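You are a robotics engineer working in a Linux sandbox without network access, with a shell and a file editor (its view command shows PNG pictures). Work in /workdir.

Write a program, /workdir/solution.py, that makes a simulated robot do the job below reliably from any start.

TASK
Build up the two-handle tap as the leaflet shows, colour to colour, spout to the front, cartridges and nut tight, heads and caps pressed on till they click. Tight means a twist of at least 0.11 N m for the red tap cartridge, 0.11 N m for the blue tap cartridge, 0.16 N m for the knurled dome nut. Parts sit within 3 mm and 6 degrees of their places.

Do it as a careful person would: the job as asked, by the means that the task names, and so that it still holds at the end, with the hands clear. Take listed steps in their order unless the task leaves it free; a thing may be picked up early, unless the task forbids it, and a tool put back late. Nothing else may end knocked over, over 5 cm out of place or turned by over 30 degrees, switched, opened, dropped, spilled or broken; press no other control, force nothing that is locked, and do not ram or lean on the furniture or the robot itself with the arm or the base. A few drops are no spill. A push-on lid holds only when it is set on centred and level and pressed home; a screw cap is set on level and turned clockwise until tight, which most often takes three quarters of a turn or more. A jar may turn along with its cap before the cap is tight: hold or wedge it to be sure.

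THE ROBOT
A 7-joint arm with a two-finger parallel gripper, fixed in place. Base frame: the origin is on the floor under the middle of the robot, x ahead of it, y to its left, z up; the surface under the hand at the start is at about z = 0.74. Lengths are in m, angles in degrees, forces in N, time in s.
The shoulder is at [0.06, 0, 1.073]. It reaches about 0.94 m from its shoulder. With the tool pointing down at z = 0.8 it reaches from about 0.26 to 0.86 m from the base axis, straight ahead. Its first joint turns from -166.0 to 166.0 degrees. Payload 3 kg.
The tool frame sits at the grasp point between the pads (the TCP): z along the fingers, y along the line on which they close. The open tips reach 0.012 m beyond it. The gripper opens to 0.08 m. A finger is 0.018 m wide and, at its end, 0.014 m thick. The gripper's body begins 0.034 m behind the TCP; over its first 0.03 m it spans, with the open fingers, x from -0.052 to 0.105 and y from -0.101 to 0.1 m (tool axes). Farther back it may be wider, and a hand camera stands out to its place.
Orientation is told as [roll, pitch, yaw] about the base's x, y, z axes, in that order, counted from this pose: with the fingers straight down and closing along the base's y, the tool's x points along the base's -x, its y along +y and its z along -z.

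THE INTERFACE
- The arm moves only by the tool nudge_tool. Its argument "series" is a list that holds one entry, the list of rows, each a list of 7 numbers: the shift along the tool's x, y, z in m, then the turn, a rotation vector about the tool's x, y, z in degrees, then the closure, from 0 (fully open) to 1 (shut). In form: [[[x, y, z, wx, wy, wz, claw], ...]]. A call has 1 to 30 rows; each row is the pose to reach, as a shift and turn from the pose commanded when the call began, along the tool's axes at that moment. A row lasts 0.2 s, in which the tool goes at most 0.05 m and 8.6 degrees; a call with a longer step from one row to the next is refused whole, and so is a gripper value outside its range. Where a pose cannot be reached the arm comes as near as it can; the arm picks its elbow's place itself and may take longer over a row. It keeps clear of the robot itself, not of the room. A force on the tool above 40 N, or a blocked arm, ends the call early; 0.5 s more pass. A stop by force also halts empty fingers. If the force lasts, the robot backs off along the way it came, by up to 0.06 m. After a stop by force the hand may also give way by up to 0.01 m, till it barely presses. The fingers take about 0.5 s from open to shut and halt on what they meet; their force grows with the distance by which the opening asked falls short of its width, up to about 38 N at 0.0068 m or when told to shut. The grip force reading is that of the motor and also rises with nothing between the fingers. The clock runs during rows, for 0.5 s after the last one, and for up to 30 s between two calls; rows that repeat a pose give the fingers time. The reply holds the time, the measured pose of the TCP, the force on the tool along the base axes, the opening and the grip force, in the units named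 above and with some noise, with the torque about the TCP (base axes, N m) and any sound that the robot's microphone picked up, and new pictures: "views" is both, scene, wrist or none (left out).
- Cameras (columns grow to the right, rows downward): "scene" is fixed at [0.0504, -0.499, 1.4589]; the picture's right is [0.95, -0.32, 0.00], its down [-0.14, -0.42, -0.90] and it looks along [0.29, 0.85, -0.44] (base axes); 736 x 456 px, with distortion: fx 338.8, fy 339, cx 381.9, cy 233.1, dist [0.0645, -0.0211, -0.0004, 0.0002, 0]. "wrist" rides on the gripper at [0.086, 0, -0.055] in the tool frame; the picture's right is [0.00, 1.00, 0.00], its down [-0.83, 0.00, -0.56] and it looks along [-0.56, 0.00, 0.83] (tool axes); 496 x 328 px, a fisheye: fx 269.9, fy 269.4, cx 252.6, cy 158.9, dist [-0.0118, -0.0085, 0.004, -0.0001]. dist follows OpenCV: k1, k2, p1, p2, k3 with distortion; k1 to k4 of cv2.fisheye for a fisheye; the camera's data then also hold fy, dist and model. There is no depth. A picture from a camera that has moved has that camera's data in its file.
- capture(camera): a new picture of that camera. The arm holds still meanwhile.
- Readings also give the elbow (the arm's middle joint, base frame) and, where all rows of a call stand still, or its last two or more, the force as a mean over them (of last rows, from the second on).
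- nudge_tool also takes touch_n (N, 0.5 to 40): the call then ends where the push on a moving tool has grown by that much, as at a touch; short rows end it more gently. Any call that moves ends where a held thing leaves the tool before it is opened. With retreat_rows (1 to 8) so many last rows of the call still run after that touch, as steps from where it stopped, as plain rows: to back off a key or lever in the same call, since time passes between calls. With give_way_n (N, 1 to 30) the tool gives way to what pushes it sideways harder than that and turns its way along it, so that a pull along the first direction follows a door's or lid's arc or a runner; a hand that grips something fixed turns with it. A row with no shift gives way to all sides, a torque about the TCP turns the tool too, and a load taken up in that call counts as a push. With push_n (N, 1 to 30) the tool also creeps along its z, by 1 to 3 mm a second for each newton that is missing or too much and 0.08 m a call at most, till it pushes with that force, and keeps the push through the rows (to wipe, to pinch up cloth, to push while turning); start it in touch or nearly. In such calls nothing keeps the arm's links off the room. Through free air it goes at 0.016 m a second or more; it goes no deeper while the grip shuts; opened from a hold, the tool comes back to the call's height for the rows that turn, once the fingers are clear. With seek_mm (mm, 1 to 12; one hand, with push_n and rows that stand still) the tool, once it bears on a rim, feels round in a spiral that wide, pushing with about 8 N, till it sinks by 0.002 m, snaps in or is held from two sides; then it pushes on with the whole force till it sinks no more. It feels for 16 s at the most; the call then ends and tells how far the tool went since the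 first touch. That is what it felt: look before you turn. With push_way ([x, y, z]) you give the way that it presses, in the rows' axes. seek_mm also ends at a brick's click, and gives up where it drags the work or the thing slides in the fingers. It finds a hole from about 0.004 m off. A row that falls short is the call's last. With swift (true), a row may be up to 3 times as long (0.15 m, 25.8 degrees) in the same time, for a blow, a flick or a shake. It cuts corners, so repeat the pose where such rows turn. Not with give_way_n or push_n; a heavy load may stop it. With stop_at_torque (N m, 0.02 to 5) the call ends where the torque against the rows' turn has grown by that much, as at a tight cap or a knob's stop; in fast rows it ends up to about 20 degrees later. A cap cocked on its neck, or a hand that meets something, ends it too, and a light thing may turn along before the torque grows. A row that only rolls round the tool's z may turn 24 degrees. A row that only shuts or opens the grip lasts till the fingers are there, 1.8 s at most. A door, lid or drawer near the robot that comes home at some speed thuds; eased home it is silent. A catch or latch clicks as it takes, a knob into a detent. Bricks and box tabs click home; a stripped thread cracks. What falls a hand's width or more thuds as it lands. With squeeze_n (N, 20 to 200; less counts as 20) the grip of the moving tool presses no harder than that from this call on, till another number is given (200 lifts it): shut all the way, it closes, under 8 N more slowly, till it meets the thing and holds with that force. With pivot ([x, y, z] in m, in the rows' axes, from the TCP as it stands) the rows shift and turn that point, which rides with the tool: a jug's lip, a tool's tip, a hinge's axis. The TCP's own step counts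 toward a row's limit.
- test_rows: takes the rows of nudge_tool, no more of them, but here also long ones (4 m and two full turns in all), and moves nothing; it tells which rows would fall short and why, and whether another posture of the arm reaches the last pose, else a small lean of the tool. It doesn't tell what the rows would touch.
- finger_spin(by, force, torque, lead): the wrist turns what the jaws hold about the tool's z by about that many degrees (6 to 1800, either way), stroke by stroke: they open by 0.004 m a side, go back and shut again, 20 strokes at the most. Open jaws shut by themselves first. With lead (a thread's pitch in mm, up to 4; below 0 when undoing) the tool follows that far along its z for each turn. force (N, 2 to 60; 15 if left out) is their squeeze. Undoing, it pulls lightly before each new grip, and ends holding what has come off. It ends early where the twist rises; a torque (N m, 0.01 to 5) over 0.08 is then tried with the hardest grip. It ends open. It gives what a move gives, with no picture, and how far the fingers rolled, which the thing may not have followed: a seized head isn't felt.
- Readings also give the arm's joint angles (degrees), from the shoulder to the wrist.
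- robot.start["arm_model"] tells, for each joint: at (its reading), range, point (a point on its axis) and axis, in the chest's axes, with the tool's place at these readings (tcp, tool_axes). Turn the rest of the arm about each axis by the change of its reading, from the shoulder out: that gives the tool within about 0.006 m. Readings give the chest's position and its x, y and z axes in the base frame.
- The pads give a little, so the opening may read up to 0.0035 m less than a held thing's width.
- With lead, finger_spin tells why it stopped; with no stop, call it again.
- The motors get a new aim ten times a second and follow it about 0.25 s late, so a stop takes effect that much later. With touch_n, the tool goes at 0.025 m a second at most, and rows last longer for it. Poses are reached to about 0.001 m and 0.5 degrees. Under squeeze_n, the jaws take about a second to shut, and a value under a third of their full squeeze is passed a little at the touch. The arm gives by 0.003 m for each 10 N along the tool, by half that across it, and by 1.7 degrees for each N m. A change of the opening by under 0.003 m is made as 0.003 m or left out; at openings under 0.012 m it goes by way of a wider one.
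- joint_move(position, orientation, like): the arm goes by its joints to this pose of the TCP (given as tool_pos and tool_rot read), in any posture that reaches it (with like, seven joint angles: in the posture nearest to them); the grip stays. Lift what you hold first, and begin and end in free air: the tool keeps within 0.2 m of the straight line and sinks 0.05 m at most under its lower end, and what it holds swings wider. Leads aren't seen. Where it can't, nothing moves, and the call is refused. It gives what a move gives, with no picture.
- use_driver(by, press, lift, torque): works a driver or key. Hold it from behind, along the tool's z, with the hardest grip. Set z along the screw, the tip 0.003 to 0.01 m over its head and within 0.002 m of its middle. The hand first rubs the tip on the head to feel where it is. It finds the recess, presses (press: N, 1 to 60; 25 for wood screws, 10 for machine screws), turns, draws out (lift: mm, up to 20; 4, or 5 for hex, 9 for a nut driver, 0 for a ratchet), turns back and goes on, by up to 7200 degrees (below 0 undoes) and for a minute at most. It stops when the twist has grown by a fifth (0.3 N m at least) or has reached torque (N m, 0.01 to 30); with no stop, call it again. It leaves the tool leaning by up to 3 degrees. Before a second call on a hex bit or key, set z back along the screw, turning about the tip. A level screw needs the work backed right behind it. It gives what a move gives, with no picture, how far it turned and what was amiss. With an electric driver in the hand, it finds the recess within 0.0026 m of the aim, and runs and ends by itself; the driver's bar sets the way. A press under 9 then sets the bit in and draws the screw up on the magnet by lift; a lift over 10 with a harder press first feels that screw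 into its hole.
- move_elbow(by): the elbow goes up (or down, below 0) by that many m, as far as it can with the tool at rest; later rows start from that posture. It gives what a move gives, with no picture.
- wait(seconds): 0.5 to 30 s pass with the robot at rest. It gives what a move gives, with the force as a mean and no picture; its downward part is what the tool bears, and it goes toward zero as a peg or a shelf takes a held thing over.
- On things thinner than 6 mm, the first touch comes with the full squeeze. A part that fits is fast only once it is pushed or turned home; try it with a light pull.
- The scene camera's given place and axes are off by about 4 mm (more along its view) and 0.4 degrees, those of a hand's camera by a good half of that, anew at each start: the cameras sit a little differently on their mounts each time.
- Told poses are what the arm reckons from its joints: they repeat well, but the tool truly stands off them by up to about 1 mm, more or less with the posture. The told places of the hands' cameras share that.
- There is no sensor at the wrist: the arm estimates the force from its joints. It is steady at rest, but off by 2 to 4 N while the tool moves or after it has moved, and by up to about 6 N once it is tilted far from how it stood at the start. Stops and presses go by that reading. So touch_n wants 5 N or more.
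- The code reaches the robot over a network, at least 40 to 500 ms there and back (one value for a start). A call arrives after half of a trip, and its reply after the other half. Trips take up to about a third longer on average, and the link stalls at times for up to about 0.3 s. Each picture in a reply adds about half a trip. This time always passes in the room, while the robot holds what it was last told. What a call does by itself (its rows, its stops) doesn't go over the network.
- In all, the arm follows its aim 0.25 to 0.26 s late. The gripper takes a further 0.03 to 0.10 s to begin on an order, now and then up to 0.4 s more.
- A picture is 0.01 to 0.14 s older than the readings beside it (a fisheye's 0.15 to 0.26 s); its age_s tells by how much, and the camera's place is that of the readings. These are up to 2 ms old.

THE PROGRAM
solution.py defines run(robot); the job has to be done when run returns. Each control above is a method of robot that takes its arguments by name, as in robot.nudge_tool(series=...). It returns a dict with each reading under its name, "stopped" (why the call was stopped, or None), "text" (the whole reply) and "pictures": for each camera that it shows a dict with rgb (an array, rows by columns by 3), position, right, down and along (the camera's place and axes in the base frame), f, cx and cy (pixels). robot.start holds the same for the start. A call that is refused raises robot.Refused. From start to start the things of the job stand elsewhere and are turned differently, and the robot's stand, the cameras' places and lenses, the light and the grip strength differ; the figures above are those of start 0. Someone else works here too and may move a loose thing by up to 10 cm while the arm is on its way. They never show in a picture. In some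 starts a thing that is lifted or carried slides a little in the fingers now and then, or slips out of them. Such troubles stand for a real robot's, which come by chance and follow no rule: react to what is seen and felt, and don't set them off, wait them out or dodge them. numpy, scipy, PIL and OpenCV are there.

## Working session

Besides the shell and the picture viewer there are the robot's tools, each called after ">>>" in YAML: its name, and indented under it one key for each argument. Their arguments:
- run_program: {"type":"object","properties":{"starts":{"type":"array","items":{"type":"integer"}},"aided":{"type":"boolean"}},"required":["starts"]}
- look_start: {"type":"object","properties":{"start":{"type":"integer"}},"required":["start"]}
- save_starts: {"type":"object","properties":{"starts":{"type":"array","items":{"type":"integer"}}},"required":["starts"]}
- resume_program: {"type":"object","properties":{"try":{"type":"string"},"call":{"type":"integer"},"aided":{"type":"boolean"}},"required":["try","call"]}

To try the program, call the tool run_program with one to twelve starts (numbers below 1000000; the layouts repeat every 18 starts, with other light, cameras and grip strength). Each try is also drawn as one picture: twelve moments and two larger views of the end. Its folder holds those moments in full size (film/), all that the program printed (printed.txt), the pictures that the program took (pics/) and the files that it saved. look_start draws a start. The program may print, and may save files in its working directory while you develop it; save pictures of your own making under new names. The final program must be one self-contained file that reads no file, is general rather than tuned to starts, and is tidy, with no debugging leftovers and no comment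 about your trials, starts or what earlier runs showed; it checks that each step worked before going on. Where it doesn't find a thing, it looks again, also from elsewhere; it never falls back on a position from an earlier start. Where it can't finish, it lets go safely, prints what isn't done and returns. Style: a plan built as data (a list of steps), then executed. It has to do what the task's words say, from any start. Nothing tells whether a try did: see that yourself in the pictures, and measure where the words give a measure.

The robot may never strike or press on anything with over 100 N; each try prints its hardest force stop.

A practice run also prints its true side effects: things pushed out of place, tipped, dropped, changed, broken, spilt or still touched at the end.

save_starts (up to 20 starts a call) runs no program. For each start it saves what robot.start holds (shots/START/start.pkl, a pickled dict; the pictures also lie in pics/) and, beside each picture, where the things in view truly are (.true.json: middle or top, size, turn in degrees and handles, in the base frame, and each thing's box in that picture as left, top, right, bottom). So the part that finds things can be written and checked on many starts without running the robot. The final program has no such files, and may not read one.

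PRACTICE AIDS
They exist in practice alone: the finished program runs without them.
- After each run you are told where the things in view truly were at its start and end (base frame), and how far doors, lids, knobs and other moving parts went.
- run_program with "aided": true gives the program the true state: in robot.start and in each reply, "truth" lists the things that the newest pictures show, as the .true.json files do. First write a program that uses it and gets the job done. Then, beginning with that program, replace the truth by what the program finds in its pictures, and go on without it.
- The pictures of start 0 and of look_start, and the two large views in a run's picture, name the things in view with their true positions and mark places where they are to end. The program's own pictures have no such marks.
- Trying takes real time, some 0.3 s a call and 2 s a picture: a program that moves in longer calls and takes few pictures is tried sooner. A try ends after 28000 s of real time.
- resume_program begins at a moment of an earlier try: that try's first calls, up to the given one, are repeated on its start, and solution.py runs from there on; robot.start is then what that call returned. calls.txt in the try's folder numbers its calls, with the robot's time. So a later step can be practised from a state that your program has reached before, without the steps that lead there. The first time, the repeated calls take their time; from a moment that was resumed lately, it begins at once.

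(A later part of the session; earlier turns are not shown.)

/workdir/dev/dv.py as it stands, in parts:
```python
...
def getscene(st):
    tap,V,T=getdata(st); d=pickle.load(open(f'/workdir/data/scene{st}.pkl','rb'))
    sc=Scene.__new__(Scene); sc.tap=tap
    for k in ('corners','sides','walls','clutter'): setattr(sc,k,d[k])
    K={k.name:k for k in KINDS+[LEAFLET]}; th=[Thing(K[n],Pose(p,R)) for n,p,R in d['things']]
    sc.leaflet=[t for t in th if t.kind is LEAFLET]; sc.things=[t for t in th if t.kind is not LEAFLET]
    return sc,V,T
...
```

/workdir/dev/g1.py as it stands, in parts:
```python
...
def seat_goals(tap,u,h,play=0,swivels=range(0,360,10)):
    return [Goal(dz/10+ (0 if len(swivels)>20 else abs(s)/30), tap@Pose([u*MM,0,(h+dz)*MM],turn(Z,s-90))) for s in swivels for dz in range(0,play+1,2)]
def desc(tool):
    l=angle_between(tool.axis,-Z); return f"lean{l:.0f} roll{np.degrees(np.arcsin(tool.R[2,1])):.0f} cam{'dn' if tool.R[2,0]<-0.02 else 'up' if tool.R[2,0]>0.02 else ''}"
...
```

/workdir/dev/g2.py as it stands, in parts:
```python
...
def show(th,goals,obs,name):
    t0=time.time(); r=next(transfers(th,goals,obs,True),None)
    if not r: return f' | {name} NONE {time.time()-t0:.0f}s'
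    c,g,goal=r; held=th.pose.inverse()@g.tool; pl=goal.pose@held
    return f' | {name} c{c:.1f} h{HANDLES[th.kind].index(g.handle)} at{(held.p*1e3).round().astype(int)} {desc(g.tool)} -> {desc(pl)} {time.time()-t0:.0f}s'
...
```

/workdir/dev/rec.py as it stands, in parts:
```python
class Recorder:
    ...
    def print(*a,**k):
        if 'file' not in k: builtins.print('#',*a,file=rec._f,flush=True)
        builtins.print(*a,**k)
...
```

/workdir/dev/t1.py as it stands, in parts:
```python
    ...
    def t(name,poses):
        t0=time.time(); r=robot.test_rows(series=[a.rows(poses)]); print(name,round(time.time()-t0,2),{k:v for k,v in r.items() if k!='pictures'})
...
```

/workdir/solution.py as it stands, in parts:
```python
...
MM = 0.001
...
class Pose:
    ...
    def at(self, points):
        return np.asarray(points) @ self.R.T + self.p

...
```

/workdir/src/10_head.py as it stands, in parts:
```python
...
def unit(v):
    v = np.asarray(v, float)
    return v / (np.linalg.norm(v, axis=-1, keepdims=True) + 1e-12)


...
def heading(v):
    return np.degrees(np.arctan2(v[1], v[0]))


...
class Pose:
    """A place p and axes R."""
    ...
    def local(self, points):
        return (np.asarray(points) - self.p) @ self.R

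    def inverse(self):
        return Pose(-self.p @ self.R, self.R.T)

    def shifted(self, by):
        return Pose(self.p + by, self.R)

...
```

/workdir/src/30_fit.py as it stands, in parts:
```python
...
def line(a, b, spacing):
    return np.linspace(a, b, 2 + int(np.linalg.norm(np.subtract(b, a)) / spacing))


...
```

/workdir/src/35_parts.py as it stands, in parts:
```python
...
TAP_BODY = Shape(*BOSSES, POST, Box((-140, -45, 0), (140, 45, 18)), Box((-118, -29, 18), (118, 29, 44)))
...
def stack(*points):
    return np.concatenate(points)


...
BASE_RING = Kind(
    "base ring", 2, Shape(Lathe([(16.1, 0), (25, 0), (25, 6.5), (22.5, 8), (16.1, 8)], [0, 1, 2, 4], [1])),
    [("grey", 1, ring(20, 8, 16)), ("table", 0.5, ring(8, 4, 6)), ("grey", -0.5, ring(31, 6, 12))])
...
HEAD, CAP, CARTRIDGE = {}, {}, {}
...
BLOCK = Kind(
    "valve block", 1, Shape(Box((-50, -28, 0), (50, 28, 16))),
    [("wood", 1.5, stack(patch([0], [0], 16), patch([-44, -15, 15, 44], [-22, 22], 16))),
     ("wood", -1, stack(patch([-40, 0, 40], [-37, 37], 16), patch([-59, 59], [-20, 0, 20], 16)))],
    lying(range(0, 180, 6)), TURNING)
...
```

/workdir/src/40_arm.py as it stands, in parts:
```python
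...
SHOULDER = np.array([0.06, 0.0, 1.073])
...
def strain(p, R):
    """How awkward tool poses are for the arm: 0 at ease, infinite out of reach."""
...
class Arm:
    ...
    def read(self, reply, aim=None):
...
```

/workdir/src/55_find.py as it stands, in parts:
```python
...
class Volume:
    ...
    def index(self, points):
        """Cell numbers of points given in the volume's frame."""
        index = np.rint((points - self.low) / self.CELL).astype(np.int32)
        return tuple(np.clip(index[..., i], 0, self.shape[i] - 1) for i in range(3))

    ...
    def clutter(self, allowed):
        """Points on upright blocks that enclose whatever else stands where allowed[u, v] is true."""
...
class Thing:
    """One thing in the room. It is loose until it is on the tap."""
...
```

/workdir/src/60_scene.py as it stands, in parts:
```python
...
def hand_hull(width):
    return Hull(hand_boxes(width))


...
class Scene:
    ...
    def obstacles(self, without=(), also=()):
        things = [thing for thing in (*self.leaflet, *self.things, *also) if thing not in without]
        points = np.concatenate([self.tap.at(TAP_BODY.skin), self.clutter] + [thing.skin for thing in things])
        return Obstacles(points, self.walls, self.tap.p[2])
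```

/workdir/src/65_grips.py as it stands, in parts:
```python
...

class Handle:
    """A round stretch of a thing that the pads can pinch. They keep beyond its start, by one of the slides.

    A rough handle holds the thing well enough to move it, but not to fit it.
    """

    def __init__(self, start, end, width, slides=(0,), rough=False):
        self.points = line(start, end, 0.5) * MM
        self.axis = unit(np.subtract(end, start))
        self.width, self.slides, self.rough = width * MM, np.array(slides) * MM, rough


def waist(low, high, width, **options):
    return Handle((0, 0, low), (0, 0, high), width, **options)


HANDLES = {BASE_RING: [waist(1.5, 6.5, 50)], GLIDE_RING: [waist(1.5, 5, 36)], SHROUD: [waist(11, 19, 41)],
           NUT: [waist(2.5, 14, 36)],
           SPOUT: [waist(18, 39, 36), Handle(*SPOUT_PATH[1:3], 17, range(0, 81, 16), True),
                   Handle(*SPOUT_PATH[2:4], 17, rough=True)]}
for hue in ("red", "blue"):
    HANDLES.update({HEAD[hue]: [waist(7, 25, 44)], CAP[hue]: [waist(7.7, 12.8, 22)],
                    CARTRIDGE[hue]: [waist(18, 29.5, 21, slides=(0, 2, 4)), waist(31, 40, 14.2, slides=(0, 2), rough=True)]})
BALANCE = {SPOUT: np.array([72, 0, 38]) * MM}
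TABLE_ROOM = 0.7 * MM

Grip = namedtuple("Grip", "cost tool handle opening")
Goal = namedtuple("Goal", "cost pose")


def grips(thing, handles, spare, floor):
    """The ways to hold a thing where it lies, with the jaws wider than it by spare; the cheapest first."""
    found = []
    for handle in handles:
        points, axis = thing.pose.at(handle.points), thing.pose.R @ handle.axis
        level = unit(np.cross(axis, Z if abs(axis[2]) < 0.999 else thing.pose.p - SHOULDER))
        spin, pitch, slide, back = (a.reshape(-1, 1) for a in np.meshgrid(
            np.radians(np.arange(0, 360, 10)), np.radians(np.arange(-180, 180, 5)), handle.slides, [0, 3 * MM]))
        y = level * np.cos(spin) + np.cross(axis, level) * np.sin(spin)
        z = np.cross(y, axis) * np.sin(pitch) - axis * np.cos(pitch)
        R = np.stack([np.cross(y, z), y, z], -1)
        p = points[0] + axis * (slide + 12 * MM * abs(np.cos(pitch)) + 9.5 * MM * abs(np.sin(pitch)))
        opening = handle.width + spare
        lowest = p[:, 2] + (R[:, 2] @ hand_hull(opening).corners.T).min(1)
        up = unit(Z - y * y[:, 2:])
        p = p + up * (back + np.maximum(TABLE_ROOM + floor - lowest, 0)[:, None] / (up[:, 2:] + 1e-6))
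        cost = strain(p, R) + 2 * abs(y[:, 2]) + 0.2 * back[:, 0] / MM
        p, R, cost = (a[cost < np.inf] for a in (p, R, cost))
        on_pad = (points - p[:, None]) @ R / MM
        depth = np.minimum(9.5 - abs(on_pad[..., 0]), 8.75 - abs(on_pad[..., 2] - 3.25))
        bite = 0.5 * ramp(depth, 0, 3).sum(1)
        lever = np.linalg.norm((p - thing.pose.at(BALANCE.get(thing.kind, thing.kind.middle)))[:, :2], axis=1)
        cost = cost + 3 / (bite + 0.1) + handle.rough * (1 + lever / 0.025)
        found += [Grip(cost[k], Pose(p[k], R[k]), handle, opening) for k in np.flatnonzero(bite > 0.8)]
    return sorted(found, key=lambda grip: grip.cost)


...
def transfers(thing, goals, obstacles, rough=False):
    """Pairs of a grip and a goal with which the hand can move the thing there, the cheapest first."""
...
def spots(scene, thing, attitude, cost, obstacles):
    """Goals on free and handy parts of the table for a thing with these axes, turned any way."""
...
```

View /workdir/dev/m.png

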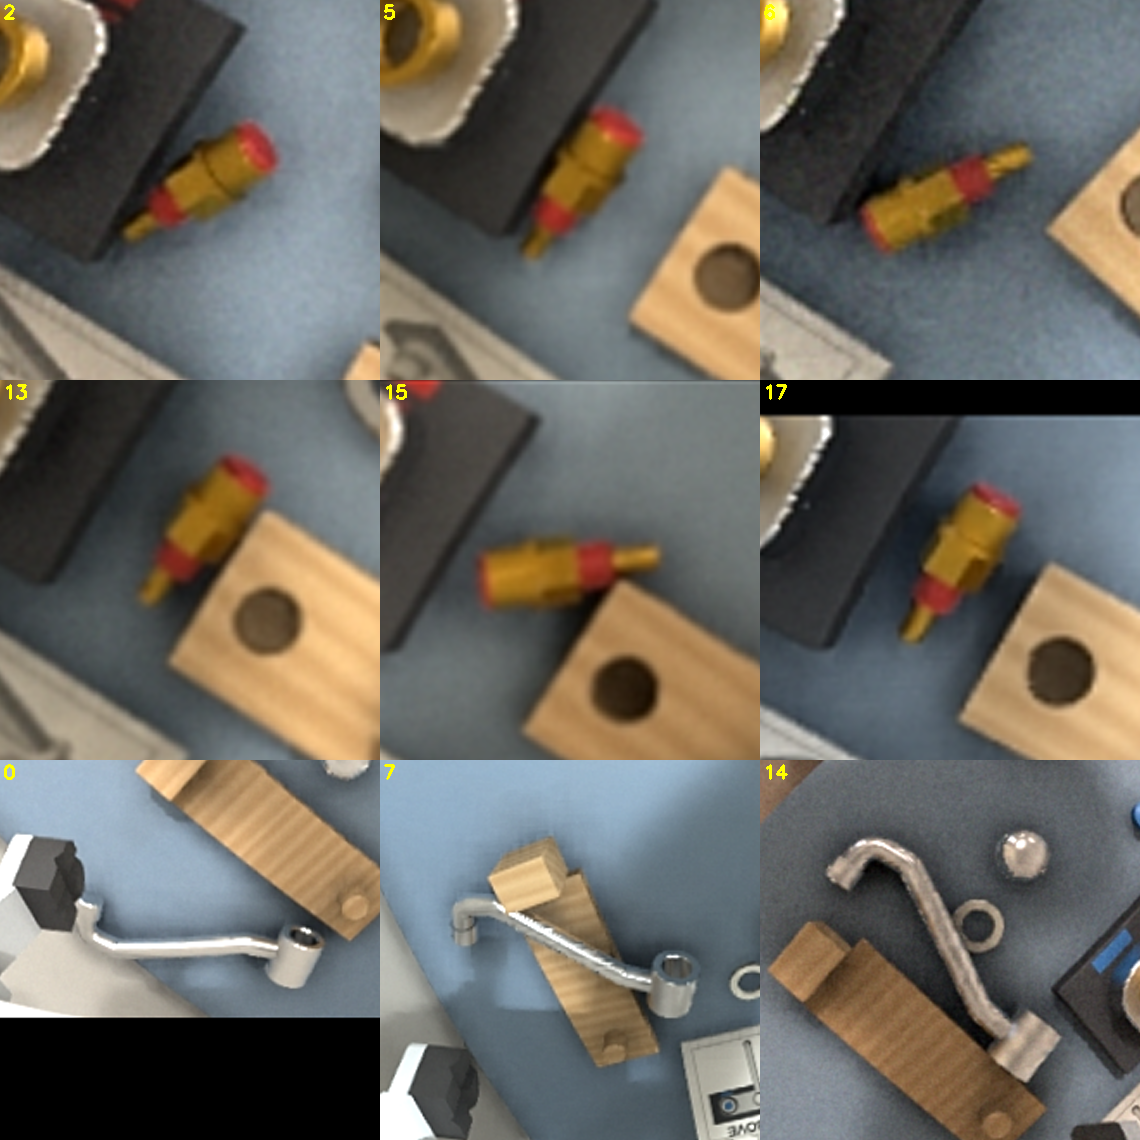

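```bash
cd /workdir; python - <<'E'
s=open('src/65_grips.py').read()
s=s.replace("SPOUT: [waist(18, 39, 36), ","SPOUT: [waist(18, 39, 36), waist(29, 39, 36, rough=True), ")
s=s.replace("waist(31, 40, 14.2, slides=(0, 2), rough=True)]","waist(31, 40, 14.2, slides=(0, 2), rough=True),\n                                     waist(12, 1, 18.6, rough=True), Ends(53.5)]")
a=s.index('class Handle'); b=s.index('def waist')
s=s[:a]+'''class Handle:
    """A round stretch of a thing that the pads can pinch. They keep beyond its start, by one of the slides.

    A rough handle holds the thing well enough to move it, but not to fit it.
    """

    def __init__(self, start, end, width, slides=(0,), rough=False):
        self.points = line(start, end, 0.5) * MM
        self.axis = unit(np.subtract(end, start))
        self.width, self.slides, self.rough = width * MM, np.array(slides) * MM, rough

    def tools(self, pose):
        """Places and axes of the tool round the handle, and the points that the pads should cover."""
        points, axis = pose.at(self.points), pose.R @ self.axis
        level = unit(np.cross(axis, Z if abs(axis[2]) < 0.999 else pose.p - SHOULDER))
        spin, pitch, slide = combinations(np.radians(range(0, 360, 10)), np.radians(range(-180, 180, 5)), self.slides)
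        y = level * np.cos(spin) + np.cross(axis, level) * np.sin(spin)
        z = np.cross(y, axis) * np.sin(pitch) - axis * np.cos(pitch)
        p = points[0] + axis * (slide + 12 * MM * abs(np.cos(pitch)) + 9.5 * MM * abs(np.sin(pitch)))
        return p, np.stack([np.cross(y, z), y, z], -1), points


class Ends:
    """The two ends of a slim thing that lies; pinching them gets it out of a slot."""

    rough = True

    def __init__(self, length):
        self.width = length * MM

    def tools(self, pose):
        tip, along = pose.at(self.width * Z), unit(pose.axis * [1, 1, 0]) * (abs(pose.axis[2]) < 0.5)
        way, pitch, aside = combinations([-1, 1], np.radians(range(-30, 31, 5)), np.array([-4, 0, 4]) * MM)
        y, across = along * way, np.cross(along, Z)
        z = across * np.sin(pitch) - Z * np.cos(pitch)
        p = tip - along * self.width / 2 + across * aside
        return p, np.stack([np.cross(y, z), y, z], -1), line(tip - 2 * MM * Z, tip + 4 * MM * Z, 0.5 * MM)


def combinations(*ranges):
    return [column.reshape(-1, 1) for column in np.meshgrid(*ranges)]


'''+s[b:]
a=s.index("        points, axis = thing.pose.at(handle.points)"); b=s.index("        p, R, cost = (a[cost")
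s=s[:a]+'''        p, R, points = handle.tools(thing.pose)
        p, R, back = np.repeat(p, 2, 0), np.repeat(R, 2, 0), np.tile([0, 3 * MM], len(p))
        y, opening = R[..., 1], handle.width + spare
        lowest = p[:, 2] + (R[:, 2] @ hand_hull(opening).corners.T).min(1)
        up = unit(Z - y * y[:, 2:])
        p = p + up * (back + np.maximum(TABLE_ROOM + floor - lowest, 0) / (up[:, 2] + 1e-6))[:, None]
        cost = strain(p, R) + 2 * abs(y[:, 2]) + 0.2 * back / MM
'''+s[b:]
open('src/65_grips.py','w').write(s)
E
export OMP_NUM_THREADS=1 OPENBLAS_NUM_THREADS=1; (timeout 500 python dev/g2.py 0 2 5 6 7  > /tmp/a.txt &  timeout 500 python dev/g2.py 10 12 13 14 15 17 > /tmp/b.txt; wait); cat /tmp/a.txt /tmp/b.txt | sed 's/roll-\?0 //g; s/lean/L/g'
```

```text
== 0
   SPOUT | stand NONE 0s | post NONE 0s | roll25 NONE 1s | roll35 NONE 0s | roll80 c7.0 h2 at[52 -3 24] L22 roll-10 camup -> L22 roll-10 camup 1s
== 2 | CART boss NONE 0s | lie c6.9 h2 at[0 0 0] L3 camdn -> L3 camdn 1s
   SPOUT | stand c4.6 h2 at[94  0 47] L8 camdn -> L7 roll-6 camdn 1s | post c3.2 h2 at[81  0 40] L13 camdn -> L6 roll-5 camup 0s
== 5 | CART boss NONE 0s | lie NONE 1s
== 6 | CART boss c14.9 h0 at[-9  0 34] L37 camup -> L65 camdn 0s | lie c5.0 h0 at[-11  -2  31] L10 roll-10 camdn -> L10 roll-10 camdn 1s
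== 7
   SPOUT | stand c7.9 h1 at[ 0  0 44] L27 camdn -> L40 roll11 camup 1s | post c8.6 h1 at[ 0  0 44] L27 camdn -> L40 camup 1s | roll25 c7.0 h1 at[ 0  0 44] L27 camdn -> L16 roll8 camup 1s | roll35 c6.7 h1 at[ 0  0 44] L22 camdn -> L11 roll7 camup 1s | roll80 c6.6 h1 at[ 0  0 43] L7 camdn -> L7 camdn 1s
== 10 | CART boss NONE 0s | lie c5.3 h0 at[-9 -2 27] L10 roll-10 camdn -> L10 roll-10 camdn 0s
   SPOUT | stand c7.0 h2 at[96  0 47] L26 roll-26 camdn -> L32 roll-28 camdn 1s | post c5.9 h2 at[96  0 47] L26 roll-26 camdn -> L26 roll-26 camdn 0s
== 12 | CART boss NONE 0s | lie c2.9 h0 at[-10  -2  27] L10 roll-10 camdn -> L10 roll-10 camdn 0s
== 13 | CART boss NONE 0s | lie NONE 0s
== 14 | CART boss NONE 0s | lie c3.7 h0 at[-10  -2  28] L10 roll-10 camup -> L10 roll-10 camup 1s
   SPOUT | stand NONE 1s | post c8.0 h2 at[120   8  62] L16 roll-10 camdn -> L72 roll59 camup 1s | roll25 c8.2 h2 at[117  10  64] L20 roll-20 camdn -> L41 roll38 camup 1s | roll35 c6.8 h2 at[119   6  61] L10 roll-10 camdn -> L41 roll39 camup 1s | roll80 c5.6 h2 at[120   6  62] L10 roll-10 camup -> L10 roll-10 camup 2s
== 15 | CART boss NONE 0s | lie c9.1 h2 at[-10  -4   0] L23 roll-20 camdn -> L23 roll-20 camdn 1s
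== 17 | CART boss NONE 0s | lie NONE 1s
   SPOUT | stand c3.7 h2 at[80  0 39] L9 camdn -> L6 roll4 camdn 0s | post c3.1 h2 at[80  0 39] L9 camdn -> L8 roll4 camup 0s
```

```bash
cd /workdir; cat > dev/g3.py <<'E'
from g1 import *
for st in (5,13,17,2,15):
    sc,V,T=getscene(st); sc.clutter=sc.clutter[sc.tap.local(sc.clutter)[:,0]<-0.3]
    th=[t for t in sc.things if t.kind is CARTRIDGE['red']][0]
    b=[t for t in sc.things if t.kind is CARTRIDGE['blue']][0]; b.pose=sc.tap@Pose([.09,0,.046])
    L=sc.leaflet[0]; B=[t for t in sc.things if t.kind is BLOCK][0]
    print(st,'foot',sc.tap.local(th.pose.p)*1e3,'tip',sc.tap.local(th.pose.at(.0535*Z))*1e3,'leaflet',sc.tap.local(L.pose.at([[-.21,0,0],[0,0,0]]))[:,:2].ravel()*1e3,'block',sc.tap.local(B.pose.at([[.05,-.028,0],[.05,.028,0]]))[:,:2].ravel()*1e3)
    G=grips(th,HANDLES[th.kind][-1:],0.005,sc.tap.p[2]); print(len(G))
    parts={'leaf':L.skin,'block':B.skin,'tap':sc.tap.at(TAP_BODY.skin),'own':th.skin,'rest':np.concatenate([t.skin for t in sc.things if t not in (th,B)])}
    res=[]
    for g in G:
        gaps={k:round(hand_hull(g.opening).gap(g.tool,P,0.02)*1e3,1) for k,P in parts.items()}
        res.append((min(gaps.values()),gaps,desc(g.tool),round(hand_hull(.0555).gap(g.tool,th.skin,0.02)*1e3,1)))
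    for r in sorted(res,key=lambda r:-r[0])[:2]: print('   ',r)
E
python dev/g3.py
```

```text
5 foot [-153.81   -5.97   14.6 ] tip [-147.65   46.      3.48] leaflet [-216.17   78.61   -6.32   70.51] block [-289.93   42.96 -289.93  -13.04]
112
    (-5.5, {'leaf': -5.5, 'block': 20.0, 'tap': -4.2, 'own': 1.2, 'rest': 20.0}, 'lean10 roll0 camdn', -0.3)
    (-5.5, {'leaf': -5.5, 'block': 20.0, 'tap': -2.0, 'own': 1.2, 'rest': 20.0}, 'lean10 roll0 camdn', -0.3)
13 foot [-174.58   -9.94   14.6 ] tip [-183.92   41.55    3.48] leaflet [-206.5    68.52    3.5    68.87] block [-289.64   43.25 -289.68  -12.75]
112
    (-5.9, {'leaf': -5.9, 'block': -0.8, 'tap': 12.5, 'own': 1.2, 'rest': 12.2}, 'lean25 roll0 camup', -0.3)
    (-5.9, {'leaf': -5.9, 'block': -0.8, 'tap': 12.5, 'own': 1.2, 'rest': 12.2}, 'lean25 roll-0 camdn', -0.3)
17 foot [-165.91  -21.89   14.6 ] tip [-160.89   30.2     3.48] leaflet [-235.33   74.33  -25.37   69.94] block [-289.47   43.58 -289.55  -12.42]
112
    (0.9, {'leaf': 0.9, 'block': 10.2, 'tap': 4.0, 'own': 1.2, 'rest': 17.7}, 'lean5 roll-0 camup', -0.3)
    (0.1, {'leaf': 0.1, 'block': 16.7, 'tap': 4.2, 'own': 1.2, 'rest': 10.7}, 'lean5 roll0 camup', -0.3)
2 foot [-167.29  -14.67   14.6 ] tip [-142.76   31.55    3.48] leaflet [-201.88   63.47    8.11   65.07] block [-333.41   65.62 -328.81    9.81]
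56
    (-4.4, {'leaf': -3.7, 'block': 20.0, 'tap': -4.4, 'own': 1.2, 'rest': 16.6}, 'lean0 roll0 cam', -0.3)
    (-4.7, {'leaf': -3.7, 'block': 20.0, 'tap': -4.7, 'own': 1.2, 'rest': 16.6}, 'lean0 roll0 cam', -0.3)
15 foot [-155.77    8.87   14.6 ] tip [-196.33  -24.19    3.48] leaflet [-193.19   77.18   16.8    75.77] block [-191.92  -13.9  -191.62   42.1 ]
56
    (-1.6, {'leaf': 15.3, 'block': 0.9, 'tap': -1.6, 'own': 1.2, 'rest': 20.0}, 'lean0 roll-0 cam', -0.3)
    (-1.6, {'leaf': 13.4, 'block': 0.9, 'tap': -1.6, 'own': 1.2, 'rest': 20.0}, 'lean5 roll-0 camup', -0.3)
```

```bash
cd /workdir; python - <<'E'
s=open('src/65_grips.py').read()
a=s.index("        tip, along = pose.at(self.width"); b=s.index("def combinations")
s=s[:a]+'''        tip, along = pose.at(self.length * Z), unit(pose.axis * [1, 1, 0]) * (abs(pose.axis[2]) < 0.5)
        way, skew, pitch, aside = combinations([-1, 1], [-0.12, 0, 0.12], np.radians(range(-30, 31, 5)), range(-6, 7, 3))
        along = unit(along + skew * np.cross(along, Z))
        y, across = along * way, np.cross(along, Z)
        z = across * np.sin(pitch) - Z * np.cos(pitch)
        p = tip - along * (self.width / 2 - MM) + across * aside * MM
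        return p, np.stack([np.cross(y, z), y, z], -1), line(tip - 2 * MM * Z, tip + 4 * MM * Z, 0.5 * MM)


'''+s[b:]
s=s.replace('''    def __init__(self, length):
        self.width = length * MM
''','''    def __init__(self, length, width):
        self.length, self.width = length * MM, width * MM
''').replace("Ends(53.5)","Ends(53.5, 55.5)")
open('src/65_grips.py','w').write(s)
E
cat > dev/g4.py <<'E'
from g1 import *
def show(th,goals,obs,name):
    t0=time.time(); r=next(transfers(th,goals,obs,True),None)
    if not r: return f' | {name} NONE'
    c,g,goal=r; held=th.pose.inverse()@g.tool; pl=goal.pose@held
    return f' | {name} c{c:.1f} h{HANDLES[th.kind].index(g.handle)} at{(held.p*1e3).round().astype(int)} {desc(g.tool)} -> {desc(pl)} to{heading(-pl.axis)-heading(pl.p-SHOULDER):.0f}'
for st in map(int,sys.argv[1:]):
    sc,V,T=getscene(st); s=f'== {st}'; sc.clutter=sc.clutter[sc.tap.local(sc.clutter)[:,0]<-0.3]
    sc.things=[t for t in sc.things if t.kind is not BASE_RING]+[Thing(BASE_RING,sc.tap@Pose([u,0,.044])) for u in (-.09,.09)]
    th=[t for t in sc.things if t.kind is CARTRIDGE['red']][0]
    b=[t for t in sc.things if t.kind is CARTRIDGE['blue']][0]; b.pose=sc.tap@Pose([.09,0,.046])
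    obs=sc.obstacles([th]); G=spots(sc,th,th.pose.R,0,obs); s+=show(th,G,obs,'lie')
    p0=th.pose
    if 'NONE' in s:
        th.pose=p0.shifted(-0.025*sc.tap.R[:,1]); s+=show(th,G,obs,'shoved')
    for g in G[::18]:
        th.pose=g.pose; s+='\n    '+f'{heading(g.pose.axis)-heading(g.pose.p-SHOULDER):.0f} gc{g.cost:.1f}'+show(th,seat_goals(sc.tap,-90,52,0,range(0,360,10)),obs,'boss')
    print(s,flush=True)
E
export OMP_NUM_THREADS=1 OPENBLAS_NUM_THREADS=1; (timeout 500 python dev/g4.py 5 13 > /tmp/a.txt &  timeout 500 python dev/g4.py 17 12 > /tmp/b.txt; wait); cat /tmp/a.txt /tmp/b.txt | sed 's/roll-\?0 //g; s/lean/L/g'
```

```text
== 5 | lie NONE | shoved c5.4 h3 at[-5  3 25] L5 camup -> L5 camup to17
    44 gc1.7 | boss NONE
    105 gc1.6 | boss c11.7 h0 at[-12  -2  29] L38 roll10 camup -> L65 camdn to132
    144 gc1.7 | boss c10.2 h0 at[-10   0  29] L32 camdn -> L70 camup to101
    -137 gc1.5 | boss NONE
    -103 gc1.7 | boss c8.4 h0 at[-10   0  29] L32 camdn -> L70 camup to101
    -40 gc1.3 | boss c11.4 h0 at[-12  -2  29] L38 roll10 camup -> L65 camdn to132
== 13 | lie NONE | shoved c5.4 h3 at[-4 -3 25] L0 cam -> L0 cam to48
    10 gc0.9 | boss NONE
    72 gc0.8 | boss NONE
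    -226 gc0.9 | boss NONE
    -171 gc0.9 | boss NONE
    -114 gc1.2 | boss c5.5 h0 at[-7  0 32] L32 camdn -> L70 camup to109
    -51 gc0.9 | boss c7.1 h0 at[-7  0 31] L42 camup -> L60 camdn to-231
== 17 | lie c5.7 h3 at[-4  0 25] L0 cam -> L0 cam to-232
    1 gc1.5 | boss c9.2 h0 at[-8  0 33] L32 camup -> L70 camdn to-234
    56 gc1.0 | boss NONE
    -244 gc1.0 | boss NONE
    -179 gc1.7 | boss NONE
    -128 gc0.9 | boss NONE
    -60 gc1.4 | boss c9.7 h0 at[-8  0 33] L32 camup -> L70 camdn to-234
== 12 | lie c2.5 h0 at[-10  -2  28] L10 roll-10 camup -> L10 roll-10 camup to-176
    -180 gc0.6 | boss NONE
    -122 gc1.0 | boss NONE
    -60 gc0.2 | boss c11.8 h0 at[-12  -2  29] L38 roll10 camup -> L65 camdn to101
    -0 gc1.0 | boss NONE
    63 gc0.8 | boss NONE
    125 gc0.4 | boss NONE
```

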